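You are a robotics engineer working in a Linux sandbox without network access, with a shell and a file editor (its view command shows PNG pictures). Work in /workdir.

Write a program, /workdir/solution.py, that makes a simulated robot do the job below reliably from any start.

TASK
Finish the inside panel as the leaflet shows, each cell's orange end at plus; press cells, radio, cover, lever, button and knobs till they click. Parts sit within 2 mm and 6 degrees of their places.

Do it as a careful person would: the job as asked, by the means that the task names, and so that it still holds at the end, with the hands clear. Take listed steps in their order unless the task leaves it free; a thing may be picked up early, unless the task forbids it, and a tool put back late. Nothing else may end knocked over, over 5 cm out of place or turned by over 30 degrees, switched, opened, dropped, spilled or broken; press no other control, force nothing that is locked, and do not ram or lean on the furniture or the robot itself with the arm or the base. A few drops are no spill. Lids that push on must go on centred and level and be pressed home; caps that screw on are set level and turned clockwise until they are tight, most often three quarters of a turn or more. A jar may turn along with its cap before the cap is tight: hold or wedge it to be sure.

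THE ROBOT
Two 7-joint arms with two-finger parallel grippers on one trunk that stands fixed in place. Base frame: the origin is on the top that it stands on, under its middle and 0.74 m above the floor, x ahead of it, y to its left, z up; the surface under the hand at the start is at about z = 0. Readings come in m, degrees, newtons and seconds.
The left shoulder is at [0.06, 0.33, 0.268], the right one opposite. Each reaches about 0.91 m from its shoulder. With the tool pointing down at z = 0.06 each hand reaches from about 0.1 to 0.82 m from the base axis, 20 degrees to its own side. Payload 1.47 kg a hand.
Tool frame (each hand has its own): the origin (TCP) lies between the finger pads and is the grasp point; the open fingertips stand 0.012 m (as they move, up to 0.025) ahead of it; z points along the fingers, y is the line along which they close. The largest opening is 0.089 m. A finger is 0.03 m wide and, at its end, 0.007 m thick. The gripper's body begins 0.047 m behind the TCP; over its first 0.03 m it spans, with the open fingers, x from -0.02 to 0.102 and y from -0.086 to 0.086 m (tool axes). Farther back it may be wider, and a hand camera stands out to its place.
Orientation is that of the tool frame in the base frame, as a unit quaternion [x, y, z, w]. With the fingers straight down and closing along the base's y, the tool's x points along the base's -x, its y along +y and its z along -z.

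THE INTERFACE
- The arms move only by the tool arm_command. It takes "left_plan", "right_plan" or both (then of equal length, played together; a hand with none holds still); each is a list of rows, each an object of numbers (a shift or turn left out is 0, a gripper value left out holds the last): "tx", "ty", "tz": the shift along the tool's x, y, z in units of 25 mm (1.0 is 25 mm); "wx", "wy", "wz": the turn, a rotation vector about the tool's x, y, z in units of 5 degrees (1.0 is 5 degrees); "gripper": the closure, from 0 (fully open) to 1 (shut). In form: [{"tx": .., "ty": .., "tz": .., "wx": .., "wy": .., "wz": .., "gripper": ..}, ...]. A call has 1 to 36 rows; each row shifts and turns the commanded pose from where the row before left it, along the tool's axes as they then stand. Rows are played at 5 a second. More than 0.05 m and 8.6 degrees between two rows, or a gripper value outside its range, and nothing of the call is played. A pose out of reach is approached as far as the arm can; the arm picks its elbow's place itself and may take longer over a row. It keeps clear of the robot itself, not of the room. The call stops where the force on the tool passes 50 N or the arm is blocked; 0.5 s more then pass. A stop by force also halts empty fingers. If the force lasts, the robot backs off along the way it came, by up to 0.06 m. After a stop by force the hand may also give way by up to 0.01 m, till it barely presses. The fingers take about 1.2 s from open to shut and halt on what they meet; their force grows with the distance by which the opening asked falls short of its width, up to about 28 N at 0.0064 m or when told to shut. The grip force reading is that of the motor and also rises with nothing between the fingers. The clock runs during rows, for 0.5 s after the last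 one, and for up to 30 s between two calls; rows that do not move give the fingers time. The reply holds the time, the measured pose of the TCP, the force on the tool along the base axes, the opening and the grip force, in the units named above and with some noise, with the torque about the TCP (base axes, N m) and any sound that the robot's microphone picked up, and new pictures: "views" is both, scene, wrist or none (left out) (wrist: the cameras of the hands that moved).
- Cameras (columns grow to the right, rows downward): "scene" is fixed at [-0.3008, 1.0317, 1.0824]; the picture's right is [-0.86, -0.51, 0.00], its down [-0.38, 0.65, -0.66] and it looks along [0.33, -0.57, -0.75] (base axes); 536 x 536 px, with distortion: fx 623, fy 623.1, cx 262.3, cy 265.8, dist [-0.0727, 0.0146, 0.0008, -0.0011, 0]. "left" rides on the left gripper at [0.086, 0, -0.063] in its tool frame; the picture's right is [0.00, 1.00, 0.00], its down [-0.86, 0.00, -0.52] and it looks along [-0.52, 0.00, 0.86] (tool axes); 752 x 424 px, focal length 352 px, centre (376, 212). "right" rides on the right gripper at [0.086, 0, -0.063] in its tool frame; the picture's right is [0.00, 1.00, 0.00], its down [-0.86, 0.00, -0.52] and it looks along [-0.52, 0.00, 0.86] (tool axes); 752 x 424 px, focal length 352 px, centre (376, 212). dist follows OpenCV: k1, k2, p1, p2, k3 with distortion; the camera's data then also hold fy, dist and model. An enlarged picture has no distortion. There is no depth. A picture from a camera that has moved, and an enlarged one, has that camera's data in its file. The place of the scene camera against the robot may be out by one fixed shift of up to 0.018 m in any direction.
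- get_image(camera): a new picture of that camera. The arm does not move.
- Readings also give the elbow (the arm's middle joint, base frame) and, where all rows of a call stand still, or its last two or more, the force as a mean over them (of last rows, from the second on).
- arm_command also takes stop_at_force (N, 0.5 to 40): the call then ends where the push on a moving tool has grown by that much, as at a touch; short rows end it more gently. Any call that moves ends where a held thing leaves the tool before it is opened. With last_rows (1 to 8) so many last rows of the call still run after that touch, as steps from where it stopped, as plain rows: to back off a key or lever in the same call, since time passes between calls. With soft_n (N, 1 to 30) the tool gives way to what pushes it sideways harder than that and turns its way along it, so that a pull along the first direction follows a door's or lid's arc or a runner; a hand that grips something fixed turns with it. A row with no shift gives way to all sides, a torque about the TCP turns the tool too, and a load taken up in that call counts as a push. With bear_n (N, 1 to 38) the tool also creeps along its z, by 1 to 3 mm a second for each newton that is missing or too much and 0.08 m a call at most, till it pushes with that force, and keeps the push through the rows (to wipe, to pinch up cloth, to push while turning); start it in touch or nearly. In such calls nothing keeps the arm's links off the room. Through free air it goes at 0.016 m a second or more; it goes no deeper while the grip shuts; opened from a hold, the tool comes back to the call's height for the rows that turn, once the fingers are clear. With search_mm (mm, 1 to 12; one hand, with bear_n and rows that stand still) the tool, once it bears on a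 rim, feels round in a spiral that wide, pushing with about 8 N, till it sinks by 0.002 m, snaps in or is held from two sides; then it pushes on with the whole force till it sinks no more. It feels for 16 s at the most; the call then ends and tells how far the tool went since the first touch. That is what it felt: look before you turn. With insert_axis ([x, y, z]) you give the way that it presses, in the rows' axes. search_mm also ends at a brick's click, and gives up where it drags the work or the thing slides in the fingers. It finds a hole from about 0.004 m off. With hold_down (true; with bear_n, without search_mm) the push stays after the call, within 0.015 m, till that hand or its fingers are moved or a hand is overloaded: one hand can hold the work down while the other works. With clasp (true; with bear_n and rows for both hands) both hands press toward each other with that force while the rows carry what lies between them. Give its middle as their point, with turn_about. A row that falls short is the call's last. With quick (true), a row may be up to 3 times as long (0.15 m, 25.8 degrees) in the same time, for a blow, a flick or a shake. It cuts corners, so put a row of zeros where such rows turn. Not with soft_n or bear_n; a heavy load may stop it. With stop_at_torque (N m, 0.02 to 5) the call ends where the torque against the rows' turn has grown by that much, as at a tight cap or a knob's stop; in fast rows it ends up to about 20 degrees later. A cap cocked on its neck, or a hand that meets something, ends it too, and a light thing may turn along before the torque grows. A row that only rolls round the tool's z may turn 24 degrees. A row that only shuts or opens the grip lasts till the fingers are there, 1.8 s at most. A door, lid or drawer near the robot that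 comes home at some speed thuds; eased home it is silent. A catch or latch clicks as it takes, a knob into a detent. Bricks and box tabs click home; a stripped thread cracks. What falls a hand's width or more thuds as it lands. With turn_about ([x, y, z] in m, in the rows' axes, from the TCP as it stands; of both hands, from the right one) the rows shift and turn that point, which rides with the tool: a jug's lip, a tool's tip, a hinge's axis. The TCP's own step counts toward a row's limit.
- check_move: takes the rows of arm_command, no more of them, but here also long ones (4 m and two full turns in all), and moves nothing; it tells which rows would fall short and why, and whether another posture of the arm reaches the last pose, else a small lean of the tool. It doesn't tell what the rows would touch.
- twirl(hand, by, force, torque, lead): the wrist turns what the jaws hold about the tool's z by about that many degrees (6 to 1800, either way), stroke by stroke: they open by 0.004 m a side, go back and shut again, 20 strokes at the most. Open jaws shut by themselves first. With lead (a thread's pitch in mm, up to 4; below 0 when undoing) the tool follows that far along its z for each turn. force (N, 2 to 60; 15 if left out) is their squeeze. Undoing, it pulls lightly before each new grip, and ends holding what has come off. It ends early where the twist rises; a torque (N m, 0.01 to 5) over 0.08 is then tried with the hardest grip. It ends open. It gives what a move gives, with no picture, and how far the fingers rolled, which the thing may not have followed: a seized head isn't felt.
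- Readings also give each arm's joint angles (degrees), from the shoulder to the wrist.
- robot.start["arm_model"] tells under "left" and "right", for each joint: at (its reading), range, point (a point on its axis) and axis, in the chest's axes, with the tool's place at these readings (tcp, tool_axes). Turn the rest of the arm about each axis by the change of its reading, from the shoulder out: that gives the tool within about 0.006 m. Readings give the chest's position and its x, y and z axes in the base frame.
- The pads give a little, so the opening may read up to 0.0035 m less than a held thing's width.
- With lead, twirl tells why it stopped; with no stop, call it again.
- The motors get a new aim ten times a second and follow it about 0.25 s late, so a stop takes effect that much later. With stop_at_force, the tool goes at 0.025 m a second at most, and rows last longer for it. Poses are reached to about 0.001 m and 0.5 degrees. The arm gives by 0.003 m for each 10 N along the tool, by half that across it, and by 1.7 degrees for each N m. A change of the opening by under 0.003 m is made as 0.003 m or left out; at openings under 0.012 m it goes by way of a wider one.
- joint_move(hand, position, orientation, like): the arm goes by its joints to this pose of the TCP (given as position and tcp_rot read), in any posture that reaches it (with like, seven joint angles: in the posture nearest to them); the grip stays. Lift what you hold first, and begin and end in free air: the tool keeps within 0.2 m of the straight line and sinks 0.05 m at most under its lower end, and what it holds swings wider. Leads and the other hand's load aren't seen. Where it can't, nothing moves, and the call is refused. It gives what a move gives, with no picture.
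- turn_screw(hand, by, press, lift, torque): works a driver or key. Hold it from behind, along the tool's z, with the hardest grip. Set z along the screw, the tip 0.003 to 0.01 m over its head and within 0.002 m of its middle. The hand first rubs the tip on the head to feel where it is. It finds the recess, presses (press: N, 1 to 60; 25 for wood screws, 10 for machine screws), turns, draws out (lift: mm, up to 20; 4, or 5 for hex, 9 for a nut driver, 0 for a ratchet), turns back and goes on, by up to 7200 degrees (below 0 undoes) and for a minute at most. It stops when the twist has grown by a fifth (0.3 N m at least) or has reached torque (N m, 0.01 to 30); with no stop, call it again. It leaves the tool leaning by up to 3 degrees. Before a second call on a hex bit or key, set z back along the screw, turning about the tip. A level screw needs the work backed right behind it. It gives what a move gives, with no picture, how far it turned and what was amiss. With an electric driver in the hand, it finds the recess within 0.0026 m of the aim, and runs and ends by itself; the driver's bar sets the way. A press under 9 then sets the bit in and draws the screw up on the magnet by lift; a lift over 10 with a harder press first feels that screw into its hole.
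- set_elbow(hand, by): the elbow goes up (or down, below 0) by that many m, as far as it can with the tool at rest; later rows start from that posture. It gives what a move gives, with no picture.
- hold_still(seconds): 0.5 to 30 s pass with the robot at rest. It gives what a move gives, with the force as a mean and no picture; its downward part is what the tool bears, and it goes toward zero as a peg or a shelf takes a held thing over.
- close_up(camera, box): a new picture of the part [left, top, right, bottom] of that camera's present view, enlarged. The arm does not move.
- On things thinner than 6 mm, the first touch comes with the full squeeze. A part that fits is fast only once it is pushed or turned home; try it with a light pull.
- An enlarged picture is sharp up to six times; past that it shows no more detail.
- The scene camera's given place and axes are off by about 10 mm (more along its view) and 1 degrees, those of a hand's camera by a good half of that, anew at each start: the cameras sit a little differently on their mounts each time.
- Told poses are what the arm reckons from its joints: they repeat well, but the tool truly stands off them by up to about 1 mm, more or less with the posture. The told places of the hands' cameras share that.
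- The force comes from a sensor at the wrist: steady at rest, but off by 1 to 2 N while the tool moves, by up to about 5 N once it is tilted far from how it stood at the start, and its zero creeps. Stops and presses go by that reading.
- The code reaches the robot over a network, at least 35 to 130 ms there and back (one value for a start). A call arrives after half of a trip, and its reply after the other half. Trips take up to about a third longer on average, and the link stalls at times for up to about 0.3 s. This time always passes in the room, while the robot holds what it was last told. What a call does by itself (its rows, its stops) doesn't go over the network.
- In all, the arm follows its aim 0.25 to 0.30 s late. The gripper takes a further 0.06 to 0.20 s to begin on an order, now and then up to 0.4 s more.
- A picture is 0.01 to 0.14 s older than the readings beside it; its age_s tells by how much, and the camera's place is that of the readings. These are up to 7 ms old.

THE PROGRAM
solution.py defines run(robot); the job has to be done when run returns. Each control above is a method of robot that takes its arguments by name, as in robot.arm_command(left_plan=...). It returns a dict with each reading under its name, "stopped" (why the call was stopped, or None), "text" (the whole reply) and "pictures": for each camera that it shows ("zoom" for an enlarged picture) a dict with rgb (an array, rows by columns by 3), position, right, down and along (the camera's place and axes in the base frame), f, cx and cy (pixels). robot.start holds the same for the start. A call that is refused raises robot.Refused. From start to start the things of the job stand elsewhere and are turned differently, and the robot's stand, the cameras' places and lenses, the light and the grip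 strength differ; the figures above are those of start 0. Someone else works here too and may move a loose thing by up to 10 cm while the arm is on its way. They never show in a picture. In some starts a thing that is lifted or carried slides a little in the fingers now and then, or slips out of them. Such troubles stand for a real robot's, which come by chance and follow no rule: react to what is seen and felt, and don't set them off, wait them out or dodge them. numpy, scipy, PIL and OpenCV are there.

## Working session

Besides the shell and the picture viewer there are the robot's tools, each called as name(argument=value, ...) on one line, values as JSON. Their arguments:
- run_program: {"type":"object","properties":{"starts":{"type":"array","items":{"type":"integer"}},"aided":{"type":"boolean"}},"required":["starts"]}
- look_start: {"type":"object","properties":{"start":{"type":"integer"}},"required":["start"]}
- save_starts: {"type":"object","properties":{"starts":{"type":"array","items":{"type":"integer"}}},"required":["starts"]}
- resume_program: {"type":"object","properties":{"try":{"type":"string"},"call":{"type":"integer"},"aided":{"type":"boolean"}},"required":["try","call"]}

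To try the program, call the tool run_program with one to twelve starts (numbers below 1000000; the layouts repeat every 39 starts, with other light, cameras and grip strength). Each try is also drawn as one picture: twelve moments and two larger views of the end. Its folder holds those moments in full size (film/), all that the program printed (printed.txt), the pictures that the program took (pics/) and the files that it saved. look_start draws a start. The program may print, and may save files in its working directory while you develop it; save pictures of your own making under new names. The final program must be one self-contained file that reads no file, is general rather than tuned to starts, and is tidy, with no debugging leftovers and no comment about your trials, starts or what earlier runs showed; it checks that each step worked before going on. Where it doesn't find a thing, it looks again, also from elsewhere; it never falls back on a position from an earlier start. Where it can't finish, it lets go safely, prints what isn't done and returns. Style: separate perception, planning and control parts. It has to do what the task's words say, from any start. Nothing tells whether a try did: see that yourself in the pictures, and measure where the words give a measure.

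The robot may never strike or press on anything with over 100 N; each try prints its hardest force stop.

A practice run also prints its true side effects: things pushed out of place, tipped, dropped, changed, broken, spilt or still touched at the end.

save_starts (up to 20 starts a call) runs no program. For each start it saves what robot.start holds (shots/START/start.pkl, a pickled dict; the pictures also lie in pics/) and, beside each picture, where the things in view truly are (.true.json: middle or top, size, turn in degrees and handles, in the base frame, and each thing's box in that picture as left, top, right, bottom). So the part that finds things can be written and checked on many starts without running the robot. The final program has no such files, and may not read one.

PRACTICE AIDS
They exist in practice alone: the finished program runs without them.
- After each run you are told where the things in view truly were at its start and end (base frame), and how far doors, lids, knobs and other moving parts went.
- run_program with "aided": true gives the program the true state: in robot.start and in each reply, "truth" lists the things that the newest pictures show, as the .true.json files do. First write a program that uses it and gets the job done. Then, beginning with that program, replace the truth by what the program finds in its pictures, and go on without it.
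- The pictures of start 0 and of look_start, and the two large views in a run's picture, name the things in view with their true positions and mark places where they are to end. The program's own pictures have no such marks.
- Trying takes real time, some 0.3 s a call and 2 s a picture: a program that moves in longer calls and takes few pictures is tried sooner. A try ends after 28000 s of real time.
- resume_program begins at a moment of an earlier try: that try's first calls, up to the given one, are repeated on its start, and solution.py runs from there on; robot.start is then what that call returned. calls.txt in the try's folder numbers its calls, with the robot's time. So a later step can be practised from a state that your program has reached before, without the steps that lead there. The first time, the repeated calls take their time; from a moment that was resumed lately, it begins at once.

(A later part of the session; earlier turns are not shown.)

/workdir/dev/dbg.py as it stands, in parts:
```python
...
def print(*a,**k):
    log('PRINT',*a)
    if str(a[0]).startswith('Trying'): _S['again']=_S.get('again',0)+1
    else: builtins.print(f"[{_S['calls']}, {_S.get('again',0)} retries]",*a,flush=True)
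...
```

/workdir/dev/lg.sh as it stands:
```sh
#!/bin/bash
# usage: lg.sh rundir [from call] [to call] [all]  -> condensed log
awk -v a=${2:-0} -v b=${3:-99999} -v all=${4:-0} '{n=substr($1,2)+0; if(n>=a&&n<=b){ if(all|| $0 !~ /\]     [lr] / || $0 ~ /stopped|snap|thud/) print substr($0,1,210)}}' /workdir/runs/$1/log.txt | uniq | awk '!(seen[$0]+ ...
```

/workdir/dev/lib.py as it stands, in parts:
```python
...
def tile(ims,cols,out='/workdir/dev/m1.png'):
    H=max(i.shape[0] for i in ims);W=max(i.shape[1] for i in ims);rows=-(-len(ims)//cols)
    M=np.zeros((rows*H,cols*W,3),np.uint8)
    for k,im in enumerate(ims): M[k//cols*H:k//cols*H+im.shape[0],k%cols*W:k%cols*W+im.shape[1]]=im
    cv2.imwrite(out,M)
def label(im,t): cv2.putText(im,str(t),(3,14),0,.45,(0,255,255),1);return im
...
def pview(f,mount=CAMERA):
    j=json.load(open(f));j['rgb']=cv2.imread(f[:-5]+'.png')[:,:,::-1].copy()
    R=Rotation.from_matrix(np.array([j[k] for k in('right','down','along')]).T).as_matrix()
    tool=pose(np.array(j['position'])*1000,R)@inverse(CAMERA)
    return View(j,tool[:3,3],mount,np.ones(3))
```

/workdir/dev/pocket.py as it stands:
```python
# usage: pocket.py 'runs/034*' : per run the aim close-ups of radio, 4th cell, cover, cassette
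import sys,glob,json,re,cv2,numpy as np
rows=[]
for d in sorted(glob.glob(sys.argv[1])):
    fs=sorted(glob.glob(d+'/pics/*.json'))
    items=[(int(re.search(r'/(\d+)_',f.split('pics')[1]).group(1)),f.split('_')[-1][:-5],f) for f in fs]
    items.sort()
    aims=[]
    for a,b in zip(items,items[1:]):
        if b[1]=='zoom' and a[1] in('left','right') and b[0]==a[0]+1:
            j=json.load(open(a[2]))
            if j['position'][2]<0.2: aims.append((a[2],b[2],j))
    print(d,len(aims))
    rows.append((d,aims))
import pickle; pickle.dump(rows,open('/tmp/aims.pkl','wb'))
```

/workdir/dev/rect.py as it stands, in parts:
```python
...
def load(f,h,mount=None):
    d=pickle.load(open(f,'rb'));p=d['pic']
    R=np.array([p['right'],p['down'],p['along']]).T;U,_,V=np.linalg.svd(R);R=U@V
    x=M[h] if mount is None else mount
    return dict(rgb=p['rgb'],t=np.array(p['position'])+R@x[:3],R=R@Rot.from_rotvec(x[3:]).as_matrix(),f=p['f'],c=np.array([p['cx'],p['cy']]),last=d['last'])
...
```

View /workdir/runs/048_start297/film.png

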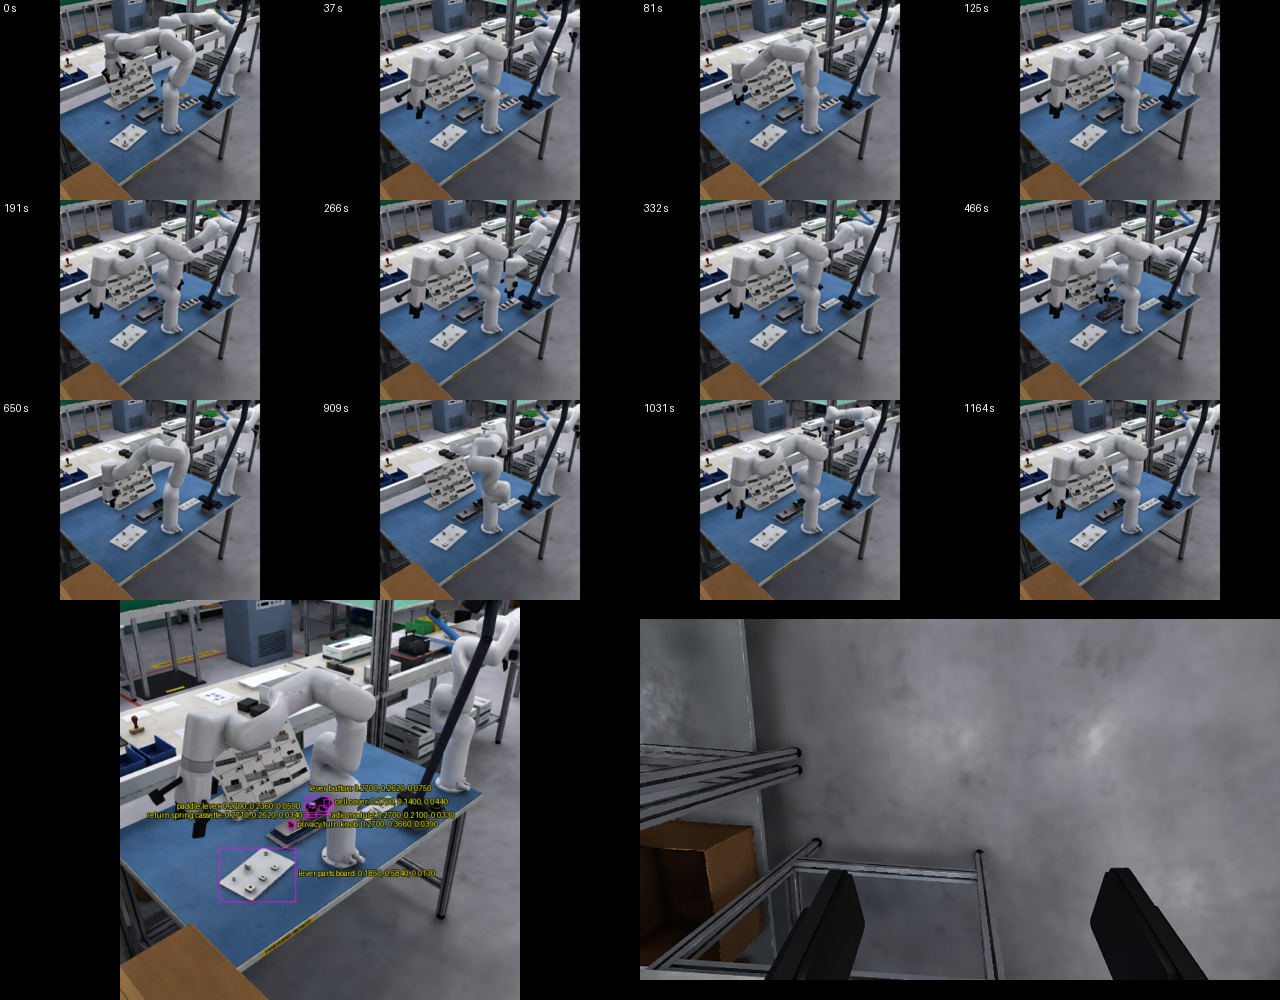

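```bash
cd /workdir; awk '$1>=385 && $1<=450' runs/048_start297/calls.txt | awk '{printf "%s:%s:%s ",$1,$2,$4}'; echo; ls runs/048_start297/pics/*zoom.png | sed 's/.*\///' | tr '\n' ' '; cat > /tmp/t5.py <<'EOF'
exec(open('/workdir/dev/lib.py').read())
ims=[];P=np.array([155.,305,10])
for f in sorted(glob.glob('runs/048_start297/pics/*.json')):
    if 'scene' in f: continue
    v=pview(f) if 'zoom' not in f else None
    j=json.load(open(f));R=np.array([j[k] for k in('right','down','along')]);l=R@(P-np.array(j['position'])*1000)
    u=l[:2]/l[2]*j['f']+[j['cx'],j['cy']];im=cv2.imread(f[:-5]+'.png')
    if l[2]>0 and 20<u[0]<im.shape[1]-20 and 20<u[1]<im.shape[0]-20:
        s=60*j['f']/l[2];M=np.array([[75/s,0,75-u[0]*75/s],[0,75/s,75-u[1]*75/s]])
        ims.append(label(cv2.warpAffine(im,M,(150,150)),f.split('/')[-1][:-5]))
print(len(ims));tile(ims[:64],8)
EOF
python3 /tmp/t5.py
```

```text
385:728.2:arm_command 386:730.4:arm_command 387:730.4:close_up 388:732.8:joint_move 389:734.0:arm_command 390:734.0:get_image 391:734.1:close_up 392:736.5:arm_command 393:738.8:arm_command 394:740.5:arm_command 395:741.7:arm_command 396:743.5:arm_command 397:775.0:arm_command 398:806.0:joint_move 399:809.9:joint_move 400:810.7:joint_move 401:810.8:check_move 402:842.4:arm_command 403:845.8:joint_move 404:849.1:joint_move 405:849.1:check_move 406:850.5:arm_command 407:853.4:arm_command 408:858.0:arm_command 409:858.7:arm_command 410:860.7:arm_command 411:863.3:arm_command 412:865.6:joint_move 413:868.6:joint_move 414:868.7:get_image 415:871.0:joint_move 416:872.0:joint_move 417:872.0:get_image 418:872.3:close_up 419:874.0:joint_move 420:875.8:joint_move 421:877.1:joint_move 422:877.2:close_up 423:909.0:joint_move 424:909.0:get_image 425:911.1:joint_move 426:911.1:get_image 427:913.1:joint_move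 428:913.2:get_image 429:914.9:joint_move 430:914.9:get_image 431:918.0:arm_command 432:919.3:joint_move 433:920.9:joint_move 434:920.9:get_image 435:923.4:joint_move 436:923.4:get_image 437:925.4:joint_move 438:925.5:get_image 439:928.1:joint_move 440:928.2:get_image 441:938.8:joint_move 442:938.8:close_up 443:967.0:joint_move 444:970.0:joint_move 445:972.6:joint_move 446:975.0:joint_move 447:975.1:get_image 448:977.7:joint_move 449:977.7:get_image 450:979.6:joint_move 
045_zoom.png 050_zoom.png 055_zoom.png 061_zoom.png 069_zoom.png 076_zoom.png 084_zoom.png 094_zoom.png 097_zoom.png 099_zoom.png 102_zoom.png 104_zoom.png 109_zoom.png 114_zoom.png 120_zoom.png 135_zoom.png 144_zoom.png 148_zoom.png 163_zoom.png 167_zoom.png 176_zoom.png 182_zoom.png 197_zoom.png 206_zoom.png 211_zoom.png 226_zoom.png 235_zoom.png 240_zoom.png 254_zoom.png 259_zoom.png 264_zoom.png 269_zoom.png 287_zoom.png 288_zoom.png 295_zoom.png 304_zoom.png 307_zoom.png 313_zoom.png 318_zoom.png 324_zoom.png 337_zoom.png 343_zoom.png 347_zoom.png 361_zoom.png 367_zoom.png 372_zoom.png 386_zoom.png 395_zoom.png 400_zoom.png 405_zoom.png 423_zoom.png 428_zoom.png 433_zoom.png 437_zoom.png 466_zoom.png 470_zoom.png 491_zoom.png 514_zoom.png 537_zoom.png 560_zoom.png 35
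```

View /workdir/dev/m1.png

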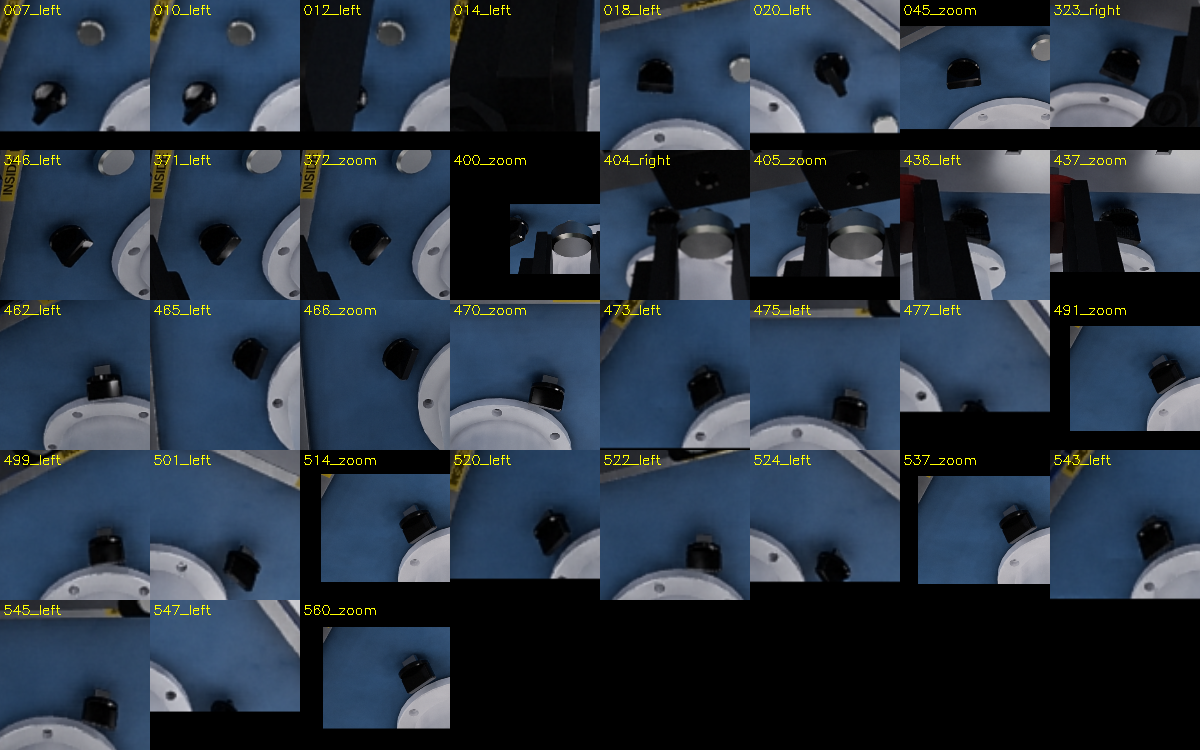

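```bash
cd /workdir; python3 dev/pocket.py 'runs/048*' | awk '{printf "%s ",$2}'; python3 - <<'EOF'
import pickle,cv2,numpy as np
rows=pickle.load(open('/tmp/aims.pkl','rb'))
ims=[]
for d,aims in rows:
    for k in range(5,8):
        im=cv2.resize(cv2.imread(aims[k][1]),(266,150));im=(255*(im/255.)**.7).astype(np.uint8)
        cv2.putText(im,d[-3:]+'#%d'%k,(3,14),0,.45,(0,255,255),1);ims.append(im)
cv2.imwrite('/workdir/dev/m1.png',np.vstack([np.hstack(ims[i:i+6]) for i in range(0,len(ims),6)]))
EOF
ls -d runs/*start{24,63,102,141,180,219,258} 2>/dev/null
```

```text
14 13 13 16 13 15 13 13 13 14 13 13 runs/032_start180
runs/033_start219Traceback (most recent call last):
  File "<stdin>", line 6, in <module>
cv2.error: OpenCV(4.12.0) /io/opencv/modules/imgproc/src/resize.cpp:4208: error: (-215:Assertion failed) !ssize.empty() in function 'resize'
```

View /workdir/dev/m1.png

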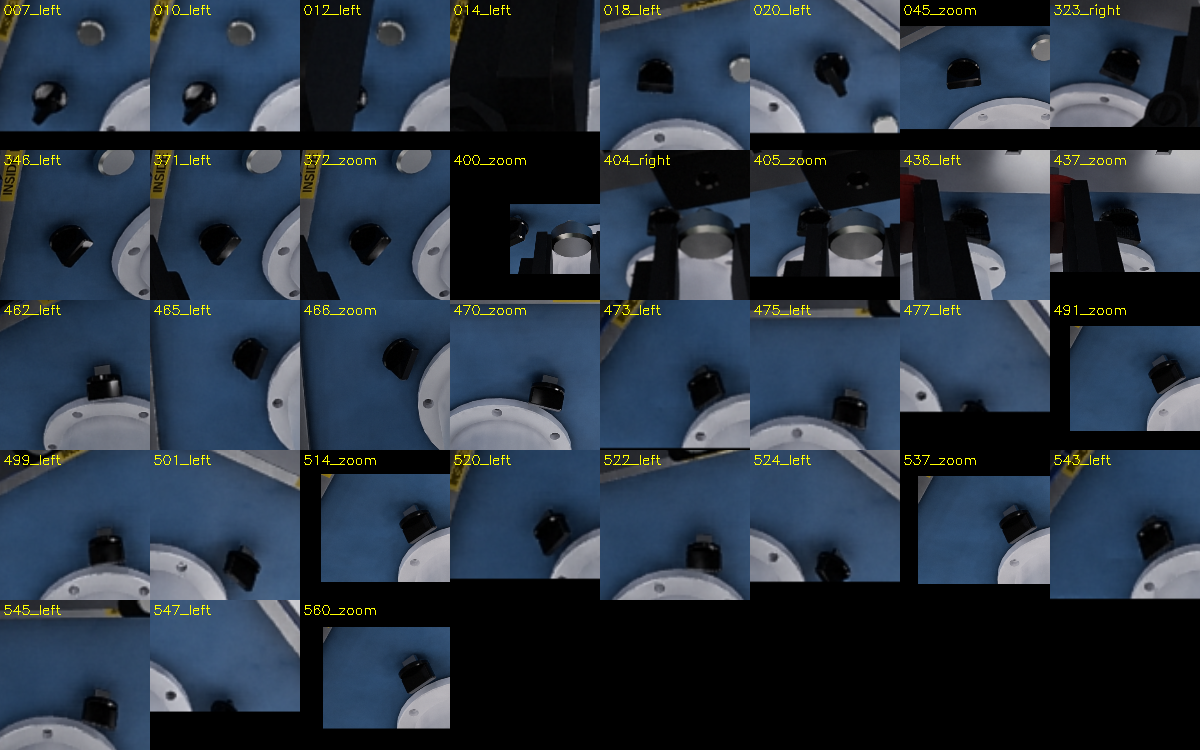

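```bash
cd /workdir; cat src/d3_moves.py
```

```text
# ======================================================================================
# Planning: which hand takes a part, how, and whether it passes it to the other
# ======================================================================================

APPROACH, LIFT, HOVER = 60.0, 55.0, 30.0
EXCHANGE_COST = 7.0


@dataclass(eq=False)
class Stand:
    """One hand at the part: where the part is, and the arm's posture before it goes straight there."""
    hand: str
    grip: Grip
    part: np.ndarray
    opened: float
    before: np.ndarray = None
    rest: np.ndarray = None     # the posture of the other arm meanwhile
    cost: float = 0.0
    short: float = 0.0          # how far above its seat the fingers have to let the part go
    rise: float = LIFT          # how much of a lift goes straight up; the rest goes back along the fingers

    @property
    def tool(self):
        return self.part @ self.grip.tool

    def lift(self, tool):
        """The poses through which the part is lifted."""
        raised = shift(z=self.rise) @ tool
        return [raised, raised @ shift(z=self.rise - LIFT)]


class Planner:
    def __init__(self, world):
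        self.world = world
        self.refused = []       # (hand, tool pose) that turned out not to work

    def rests(self, hand):
        """Postures in which an idle arm is out of the way, the usual one first."""
        swing = SIDE[hand] * self.world.arms[hand].sense
        return np.array([[swing * out, -8, 0, 108, 0, 64, 0] for out in (85, 35, 105)], float)

    def on_tool(self, hand, gap=None):
        load = self.world.loads[hand]
        balls = hand_balls(self.world.gaps[hand] if gap is None else gap)
        return np.r_[balls, load_balls(load.kind, load.in_tool)] if load else balls

    def space(self, hand, others=None, gap=None):
        """The room of an arm while the other stands as it does, or in one of the given postures."""
        other = OTHER[hand]
        others = self.world.postures[other][None] if others is None else others
        return Space(self.world.arms[hand], self.on_tool(hand, gap), self.world.things + self.world.bounds,
                     self.world.arms[other].balls(others, self.on_tool(other)))

    def plan_way(self, hand, goal, trail):
        """The postures on the way to a goal, or None. A load is carried low and well within the table."""
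        def toll(places):
            if not self.world.loads[hand]:
                return np.zeros(len(places))
            return (np.maximum(0, places[:, 2] - 130) + np.maximum(0, 200 - self.world.inside_table(places))) / 2
        return self.space(hand).route(self.world.postures[hand], goal, trail, toll)

    def allowed(self, hand, tool):
        return not any(hand == whose and all(np.less(apart(tool, bad), (12, 10))) for whose, bad in self.refused)

    def reachable(self, hand, stands, way, aloft=False):
        """Those of the stands that the arm can take up along way(stand), its last pose coming first."""
        foot = self.world.arms[hand].foot
        stands = [stand for stand in stands
                  if norm(stand.tool[:2, 3] - foot[:2]) < 900 and self.allowed(hand, stand.tool)]
        if not stands:
            return []
        rests = self.rests(OTHER[hand])
        space = self.space(hand, rests, max(stand.opened for stand in stands))
        upheaval = 0.5 + (6 if self.world.loads[hand] else 0.5) * space.crowds(self.world.postures[hand])
        elsewhere = [not self.world.stands_in(OTHER[hand], rest, 8) for rest in rests]
        bother = np.arange(len(rests)) / 4 + upheaval * elsewhere
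        found = zip(stands, *space.stands([way(stand) for stand in stands], aloft, bother))
        done = [replace(stand, hand=hand, before=path[-1], rest=rests[rest], cost=stand.cost + cost)
                for stand, path, cost, rest in found if cost < np.inf]
        return sorted(done, key=lambda stand: stand.cost)

    def take_options(self, thing, grips):
        """The grips whose fingertips have room at the part as it lies, as stands, the most promising first."""
        relief = Relief(self.world.besides(thing), finger_room=1)
        tools = thing.pose @ np.array([grip.tool for grip in grips])
        tilts = tilt_of(-tools[:, :3, 2])
        usable = (tilts < 65) & relief.may_admit(tools, np.array([grip.width for grip in grips]))
        by_a_foot = any(norm(thing.middle - arm.foot) < 150 for arm in self.world.arms.values())
        rise = LIFT if not by_a_foot else 15 if thing.kind in (CELL, SPINDLE) else 5
        stands = [Stand('', grips[k], thing.pose, 0.0, rise=rise,
                        cost=grips[k].cost + tilts[k] / 20 + (tilts[k] / 45) ** 4) for k in np.flatnonzero(usable)]
        return relief, sorted(stands, key=lambda stand: stand.cost)

    def takes(self, relief, options, hands, wanted=lambda stand: True, batch=16):
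        """Yields lists of stands in which the hands can take the part, one for each site and turn of the tool."""
        seen, found = set(), []
        for stand in options:
            key = stand.grip.site, (stand.grip.tool[:3, :3] * 5).round().astype(int).tobytes()
            if key in seen:
                continue
            width = stand.grip.width
            by = next((by for by in (14, 9, 5) if relief.admits(stand.tool, width, wider(width, by), APPROACH)), 0)
            if by and wanted(stand):
                seen.add(key)
                found.append(replace(stand, opened=wider(width, by), cost=stand.cost + 6 / by))
            if len(found) == batch:
                yield [taken for hand in hands for taken in self.reachable(hand, found, self.way_to_take)]
                found = []
        yield [taken for hand in hands for taken in self.reachable(hand, found, self.way_to_take)]

    @staticmethod
    def way_to_take(stand):
        return [stand.tool, *stand.lift(stand.tool), stand.tool @ shift(z=-APPROACH)]

    def put_options(self, kind, seat, grips):
        """For each grip the stands in which the fingertips have room when the part is about to go home."""
        relief = Relief(self.world.things, finger_room=0)
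        held, widths = np.array([grip.tool for grip in grips]), np.array([grip.width for grip in grips])
        options = {}
        for part in seat @ kind.turns[::3 if kind is BUTTON else 1]:
            tools = shift(z=kind.loose[-1]) @ part @ held
            tilts = tilt_of(-tools[:, :3, 2])
            for k in np.flatnonzero((tilts < 47) & relief.may_admit(tools, widths)):
                cost = grips[k].cost + tilts[k] / 7 + (tilts[k] / 33) ** 4
                options.setdefault(grips[k], []).append(Stand('', grips[k], part, wider(widths[k], 4), cost=cost))
        return relief, options

    @staticmethod
    def lowest(kind, relief, stand):
        """The stand with the lowest height at which the hand has room to let the part go, or None."""
        for short in kind.loose:
            if relief.admits(shift(z=short) @ stand.tool, stand.grip.width, stand.opened, 30):
                return replace(stand, short=short, cost=stand.cost + (short - kind.loose[0]) / 2)
        return None

    def puts(self, kind, relief, stands, hand):
        stands = [stand for stand in (self.lowest(kind, relief, stand) for stand in stands) if stand]
        return self.reachable(hand, stands,
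                              lambda stand: [shift(z=z) @ stand.tool for z in (stand.short, kind.lead + HOVER)])

    def best_puts(self, kind, relief, options, hand, count=10):
        """The best stands at the seat for one hand, with grips that differ."""
        stands = sorted(itertools.chain(*options.values()), key=lambda stand: stand.cost)
        found = {}
        for k in range(0, min(len(stands), 480), 60):
            for stand in self.puts(kind, relief, stands[k:k + 60], hand):
                found.setdefault(stand.grip, stand)
            if len(found) >= count:
                break
        return sorted(found.values(), key=lambda stand: stand.cost)[:3 * count]

    def plan_take(self, thing, seat):
        """The stand in which to take a part so that it can reach its seat, or None."""
        kind, grips = thing.kind, grips_of(thing.kind)
        relief, options = self.take_options(thing, grips)
        at_seat, put_options = self.put_options(kind, seat, grips)
        best = None
        direct = sorted((stand for stand in options if stand.grip in put_options),
                        key=lambda stand: stand.cost + min(put.cost for put in put_options[stand.grip]))
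        for takes in itertools.islice(self.takes(relief, direct, OTHER, lambda stand: any(
                self.lowest(kind, at_seat, put) for put in put_options[stand.grip])), 8):
            for hand in OTHER:
                mine = {take.grip: take for take in takes if take.hand == hand}
                for put in self.puts(kind, at_seat, [put for grip in mine for put in put_options[grip]], hand):
                    cost = mine[put.grip].cost + put.cost
                    if not best or cost < best.cost:
                        best = replace(mine[put.grip], cost=cost)
            if best:
                break
        if best and best.cost < 2 * grips[0].cost + EXCHANGE_COST + 4:
            return best
        for hand in OTHER:
            for put in self.best_puts(kind, at_seat, put_options, OTHER[hand])[:12]:
                worth = [stand for stand in options if not best or stand.cost + put.cost + EXCHANGE_COST < best.cost]
                for takes in itertools.islice(self.takes(relief, worth[:1500], [hand],
                                                         lambda stand: side_by_side(stand.grip, put.grip)), 4):
                    cost = takes[0].cost + put.cost + EXCHANGE_COST if takes else np.inf
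                    if cost < (best.cost if best else np.inf):
                        best = replace(takes[0], cost=cost)
                    if takes:
                        break
        anyhow = (takes for offset in (0, 5, -5)
                  for takes in self.takes(*self.take_options(thing, grips_of(kind, offset)), OTHER) if takes)
        return best or min(next(anyhow, []), key=lambda stand: stand.cost, default=None)

    def plan_put(self, hand, seat):
        """The stand in which this hand brings its load to the seat, or None."""
        load = self.world.loads[hand]
        grip = Grip(inverse(load.in_tool), load.width)
        relief, options = self.put_options(load.kind, seat, [grip])
        return next(iter(self.puts(load.kind, relief, options.get(grip, []), hand)), None)

    def plan_exchange(self, hand, seat):
        """Two stands, the giver's and the taker's, that bring the load nearer to its seat; or None."""
        load, other = self.world.loads[hand], OTHER[hand]
        giving, grips = Grip(inverse(load.in_tool), load.width), grips_of(load.kind)
        relief, options = self.put_options(load.kind, seat, grips)
        beside = {grip: options[grip] for grip in list(options)[:600] if side_by_side(giving, grip)}
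        puts = self.best_puts(load.kind, relief, beside, other)[:6]
        return next(filter(None, (self.meeting(hand, giving, put.grip) for put in puts)), None)

    def meeting(self, hand, giving, taking):
        """Where in the air two hands can hold a part together."""
        other, random = OTHER[hand], np.random.default_rng(len(self.refused))
        parts = np.tile(np.eye(4), (6000, 1, 1))
        parts[:, :3, :3] = Rotation.random(len(parts), random_state=random).as_matrix()
        parts[:, :3, 3] = random.uniform((200, -200, 130), (360, 200, 300), (len(parts), 3))
        ease = sum((parts @ grip.tool)[:, :3, 2] @ (0.3, -0.8 * SIDE[whose], -1)
                   for whose, grip in ((hand, giving), (other, taking)))
        parts = parts[np.argsort(-ease)[:150]]
        paths, costs = {}, parts[:, 2, 3] / 100
        for whose, grip in ((hand, giving), (other, taking)):
            space = self.space(whose, self.rests(OTHER[whose])[:1], wider(grip.width, 10))
            ways = [[part @ grip.tool, part @ grip.tool @ shift(z=-APPROACH)] for part in parts]
            paths[whose], cost, _ = space.stands(ways, hand_too=True)
            costs = costs + np.where([self.allowed(whose, way[0]) for way in ways], cost, np.inf)
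        for k in np.argsort(costs)[:np.isfinite(costs).sum()]:
            balls = [self.world.arms[whose].balls(paths[whose][k][:1], hand_balls(FULL_GAP)) for whose in (hand, other)]
            if all(ball_gap(centres[:, links < 7], radii[links < 7], *rest[:2]) > 40
                   for (centres, radii, links), rest in (balls, balls[::-1])):
                return (Stand(hand, giving, parts[k], wider(giving.width, 8), paths[hand][k][0], self.rests(other)[0]),
                        Stand(other, taking, parts[k], wider(taking.width, 8), paths[other][k][1]))
        return None

    def plan_set_down(self, hand):
        """The stand in which to lay the load on a free place of the mat that both hands reach well, or None."""
        load = self.world.loads[hand]
        kind, grip = load.kind, Grip(inverse(load.in_tool), load.width)
        relief, opened = Relief(self.world.things, finger_room=3), wider(load.width, 8)
        room = ndimage.distance_transform_edt(relief.heights[::5, ::5] == 0) * 5
        places = lattice((100, -450, 0), (520, 450, 0), 30)
        places = places[self.world.inside_table(places) > 90]

        def unease(place):
            crowding = max(0, kind.shape.radius + 60 - room[tuple(relief.cell(place) // 5)])
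            return crowding * 10 + sum(abs(norm(place - arm.foot) - 420) for arm in self.world.arms.values())

        stands = []
        for place, rest, spin in itertools.product(sorted(places, key=unease)[:12:4], resting_poses(kind), kind.turns):
            tilt = tilt_of(-(rest @ spin @ grip.tool)[:3, 2])
            cost = unease(place) / 100 + tilt / 15 + tilt_of(rest[:3, 2]) / 90
            stands += [Stand('', grip, shift(*place) @ turn(Z, yaw) @ rest @ spin, opened, cost=cost)
                       for yaw in range(0, 360, 45) if tilt < 65]
        for short in (0, 3, 8, 15):
            fitting = (replace(stand, short=short) for stand in sorted(stands, key=lambda stand: stand.cost)
                       if relief.admits(shift(z=short) @ stand.tool, load.width, opened))
            if found := self.reachable(hand, list(itertools.islice(fitting, 120)), lambda stand: [
                    stand.tool, stand.tool @ shift(z=-APPROACH), shift(z=LIFT) @ stand.tool]):
                return found[0]
        return None

    def handiest(self, stands, way, aloft=False):
        """The stand that either hand takes up most easily from where it is, or None."""
        found = [stand for hand in OTHER if not self.world.loads[hand]
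                 for stand in self.reachable(hand, stands, way, aloft)]
        return min(found, default=None, key=lambda stand: stand.cost + norm(
            (stand.before - self.world.postures[stand.hand]) * JOINT_WEIGHTS) / 80)

    def plan_press(self, thing):
        """The stand in which the shut fingertips, or an edge of them, rest on a part that is home; or None."""
        relief = Relief(self.world.besides(thing), finger_room=0)
        under = carry(thing.pose, lattice((-4, -4, 0), (4, 4, 0), 1))[:, :2]
        top = max(solid.roof(thing.pose, under).max() for solid in thing.shape.solids)
        over = pose(np.r_[thing.pose[:2, 3], top], self.world.housing.pose[:3, :3])
        # Tips that lie along a cell would slide off it.
        skews = (0, 20, -20) if thing.kind is CELL else (0, 30, -30, 60, -60, 90)
        hover = shift(z=thing.kind.loose[-1] + HOVER)
        for leans in ((0,), (10, -10), (20, -20), (32, -32)):
            stands = [Stand('', fingertips(across + skew, lean), over, 0.0, cost=abs(skew) / 45)
                      for across in (90, -90) for skew in skews for lean in leans]
            stands = [stand for stand in stands if relief.admits(shift(z=1) @ stand.tool, 0, 0)] or stands
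            if found := self.handiest(stands, lambda stand: [stand.tool, hover @ stand.tool]):
                return found
        return None

    def ways_out(self, thing, relief):
        """Level shifts along which a part can slide to a freer place, the best first."""
        points, world = carry(thing.pose, thing.kind.probes), self.world
        around = points[::5, None] + at_height(np.r_[circle(20, 8), circle(50, 8)], 0)
        posts = np.array([np.zeros(3)] + [arm.foot for arm in world.arms.values()])

        def caught(points):
            return (relief.over(relief.heights, points) < -2).mean()

        def unease(move):
            place = thing.middle + move
            return (4 * caught(around + move) + np.maximum(0, 240 - norm(place - posts)).sum() / 100
                    + max(0, 90 - world.inside_table([place])[0]) / 50 + norm(move) / 400)

        moves = [move for way in (10, 18, 30, 50, 80) for move in at_height(circle(2 * way, 16), 0)
                 if max(caught(points + step) for step in np.linspace(0, move, 12)) < caught(points) + 0.01]
        return sorted((move for move in moves if unease(move) < unease(np.zeros(3)) - 0.05), key=unease)

    def behind(self, thing, relief, way, aside):
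        """Yields stands with the shut fingers close behind a part that is to go this way, one for each turn of them."""
        across = np.cross(Z, way)
        points = carry(thing.pose, thing.kind.probes) - thing.middle
        back = (points[np.abs(points @ across - aside) < 7] @ way).min(initial=0)
        spots = thing.middle + aside * across + (back - np.arange(4, 31, 4))[:, None] * way
        spots[:, 2] = self.world.level_at(spots[:, :2]) + 3
        spots = spots[spots[:, 2] < thing.middle[2] + 1]
        tilts = [(0, 0)] + [tilt for angle in (15, -15, 30, -30) for tilt in ((angle, 0), (0, angle))]
        for heading, tilt in itertools.product(range(0, 360, 30), tilts):
            stands = (Stand('', fingertips(heading, *tilt), shift(*spot), 0.0, cost=norm(tilt) / 10) for spot in spots)
            yield from itertools.islice((stand for stand in stands if relief.admits(stand.tool, 0, 0)), 1)

    def plan_push(self, thing):
        """A stand behind a hemmed-in part, and the shift of the hand that brings it into the open; or None."""
        with_it, without = Relief(self.world.things, finger_room=2), Relief(self.world.besides(thing), finger_room=1)
        for aside, move in itertools.product((0, 0.3, -0.3), self.ways_out(thing, without)[:12]):
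            stands = [stand for stand in self.behind(thing, with_it, unit(move), aside * thing.shape.radius)
                      if all(without.admits(shift(*share * move) @ stand.tool, 0, 0) for share in (0.3, 0.65, 1))]
            if found := self.handiest(stands, lambda stand: [
                    stand.tool, shift(*move) @ stand.tool, stand.tool @ shift(z=-APPROACH)]):
                return found, move
        return None

    def in_sight(self, patch, eye):
        """Whether nothing known stands between a camera and the patch."""
        points = np.r_[patch.corners[patch.corners[:, 2] > 0], [patch.middle]]
        return not any(thing.shape.hides(carry(inverse(thing.pose), points), carry(inverse(thing.pose), eye), -8).any()
                       for thing in self.world.things if thing.shape in (MAST, ARM_FOOT, EASEL)
                       and thing.shape.distance(carry(inverse(thing.pose), points)).min() > 8)

    def plan_look(self, patch):
        """A stand with a slanting view of the patch, from another side than before; or None."""
        stands = []
        for heading, lean, distance in itertools.product(range(0, 360, 30), (5, -10, 20), (260, 360)):
            tool = shift(*patch.middle) @ turn(Z, heading) @ DOWN @ turn(Y, lean) @ shift(*-carry(CAMERA, distance * Z))
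            eye = carry(tool, CAMERA[:3, 3])
            side = unit((eye - patch.middle)[:2])
            cost = sum(10 * max(0, side @ look) for look in patch.looks) - 14 * abs(side @ patch.toward)
            if self.in_sight(patch, eye):
                stands.append(Stand('', Grip(tool, FULL_GAP), np.eye(4), FULL_GAP,
                                    cost=cost + abs(lean - 5) / 10 + distance / 70))
        return self.handiest(stands, lambda stand: [stand.tool], aloft=True)

    def plan_overview(self, hand, bearing):
        """The stand from which a hand's camera looks down on a sector of the table, or None."""
        over = shift(*self.world.arms[hand].foot) @ turn(Z, bearing * SIDE[hand]) @ shift(420, 0, 440)
        tool = over @ turn(Y, 13) @ turn(Z, -90) @ turn(X, 180) @ inverse(CAMERA)
        stand = Stand(hand, Grip(tool, FULL_GAP), np.eye(4), FULL_GAP)
        return next(iter(self.reachable(hand, [stand], lambda stand: [tool], aloft=True)), None)
```

```bash
cd /workdir; cat > dev/pockets.py <<'EOF'
import pickle,cv2,numpy as np
rows=pickle.load(open('/tmp/aims.pkl','rb'))
ims=[]
for d,aims in rows:
    for k in range(5,8):
        im=cv2.resize(cv2.imread(aims[k][1][:-5]+'.png'),(266,150));im=(255*(im/255.)**.7).astype(np.uint8)
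        cv2.putText(im,d[-3:]+'#%d'%k,(3,14),0,.45,(0,255,255),1);ims.append(im)
cv2.imwrite('/workdir/dev/m1.png',np.vstack([np.hstack(ims[i:i+6]) for i in range(0,len(ims),6)]))
EOF
python3 dev/pockets.py; for r in 032_start180 033_start219; do echo $r; dev/lg.sh $r | grep -a -A14 "ADVANCE thumb" | head -22 | cut -c1-190; done
```

```text
032_start180
[418 800.9] ADVANCE thumb knob
[418 800.9]   plan_take 31s None
[438 857.8] SURVEY 7s [('EASEL', [572.0, 264.0]), ('FIXTURE', [271.0, 252.0]), ('HOUSING', [271.0, 252.0]), ('PARTS_BOARD', [185.0, 587.0]), ('CELL_BOARD', [158.0, 22.0])] [([170.0, 321.0], 
[438 857.8] ADVANCE thumb knob
[438 857.8]   plan_look 0s right cost 6.7 tilt 10 w 88.8 open 89 short 0.0 grip [ 291.8  250.7  240.5 -170.8   45.8   14.9]
[440 867.5]   recognise 5s [170. 321.] [26.9 32.5] ['thumb knob'] -> ('thumb knob', 0.91, False, array([170.1, 317.8,  13. ]), 0, None)
[440 867.5]   plan_take 29s None
[460 926.6] SURVEY 7s [('EASEL', [572.0, 264.0]), ('FIXTURE', [271.0, 252.0]), ('HOUSING', [271.0, 252.0]), ('PARTS_BOARD', [184.0, 586.0]), ('CELL_BOARD', [154.0, 23.0])] [([31.0, 56.0], [1
[460 926.6] ADVANCE thumb knob
[460 926.6]   plan_look 0s right cost 6.7 tilt 10 w 88.8 open 89 short 0.0 grip [ 292.   251.1  240.5 -170.8   45.8   14.9]
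[463 938.1]   recognise 5s [170.2 321.4] [29.5 31.3] ['thumb knob'] -> ('thumb knob', 0.91, False, array([170.5, 318. ,  13. ]), 0, None)
[463 938.1]   plan_take 32s None
[483 1000.0] SURVEY 7s [('EASEL', [572.0, 264.0]), ('FIXTURE', [271.0, 252.0]), ('HOUSING', [271.0, 252.0]), ('PARTS_BOARD', [186.0, 587.0]), ('CELL_BOARD', [154.0, 24.0])] [([56.0, 28.0], [
[483 1000.0] ADVANCE thumb knob
[483 1000.0]   plan_look 0s right cost 6.7 tilt 10 w 88.8 open 89 short 0.0 grip [ 292.8  250.7  240.5 -170.8   45.8   14.9]
[485 1009.6]   recognise 5s [171. 321.] [30. 30.] ['thumb knob'] -> ('thumb knob', 0.92, False, array([170. , 317.6,  12.9]), 0, None)
[485 1009.6]   plan_take 30s None
[505 1068.3] SURVEY 6s [('EASEL', [572.0, 264.0]), ('FIXTURE', [271.0, 252.0]), ('HOUSING', [271.0, 252.0]), ('PARTS_BOARD', [185.0, 587.0]), ('CELL_BOARD', [155.0, 21.0])] [([60.0, 26.0], [
[505 1068.3] ADVANCE thumb knob
[505 1068.3]   plan_look 0s right cost 6.7 tilt 10 w 88.8 open 89 short 0.0 grip [ 291.8  252.7  240.5 -170.8   45.8   14.9]
[507 1077.4]   recognise 4s [170. 323.] [28. 30.] ['thumb knob'] -> ('thumb knob', 0.91, False, array([169.9, 317.9,  13. ]), 0, None)
[507 1077.4]   plan_take 28s None
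033_start219
[363 708.4] ADVANCE thumb knob
[363 708.4]   plan_take 38s left cost 22.1 tilt 40 w 27.0 open 36 short 0.0 grip [   3.2   -3.2   32.4  -54.3 -131.   -19.7]
[364 739.8] PRINT Trying again: no free way for the left arm.
[364 739.8] ADVANCE thumb knob
[364 739.8]   plan_take 35s left cost 23.6 tilt 25 w 27.0 open 41 short 0.0 grip [   8.5   -4.9   32.5 -163.9   43.9   36.3]
[371 784.1]   confirm thumb knob [ 0.5 -0.  -0.1  0.   0.3 -0.2] 0.87 [169.6 318.4  13. ]
[376 792.3]   in hand thumb knob [-0.4 -0.3  0.6  0.  -0.6 -0.2] sup 0.66 0.78
[376 792.3] ADVANCE thumb knob
[376 792.3]   plan_put 0s None
[376 792.3]   plan_exchange 0s None
[376 792.3]   plan_set_down 1s left cost 2.1 tilt 24 w 26.8 open 35 short 0 grip [   8.5   -4.8   33.  -164.5   44.1   35.6]
[378 798.1]   !! joint_move the robot refused joint_move: it found no way there; nothing moved
[379 799.9]   !! joint_move the robot refused joint_move: it found no way there; nothing moved
[386 815.9] ADVANCE thumb knob
[386 815.9]   plan_look 1s left cost 3.7 tilt 5 w 88.8 open 89 short 0.0 grip [356.2 -59.3 179.4 153.6 -88.7   6.7]
[389 819.5]   recognise 5s [339.4 -30. ] [26.8 26.8] ['thumb knob'] -> ('thumb knob', 0.85, False, array([339.7, -30.5,  13. ]), 0, None)
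[389 819.5]   plan_take 1s left cost 8.5 tilt 15 w 8.2 open 22 short 0.0 grip [ -6.    0.   41.9   0.  165.    0. ]
[393 828.6]   confirm thumb knob [ 0.   0.1  0.   0.  -0.1 -0.9] 0.78 [339.7 -30.4  13. ]
[398 836.6]   in hand thumb knob [-0.4  0.3  0.3  0.6 -0.6  0. ] sup 0.73 0.81
[398 836.6] ADVANCE thumb knob
[398 836.6]   plan_put 0s left cost 3.0 tilt 15 w 8.0 open 12 short 0 grip [ -6.1  -0.2  41.8  -0.2 165.4   0.7]
[403 841.5]   in hand thumb knob [-0.   0.1 -0.1  0.3  1.   0.3] sup 0.72 0.84
```

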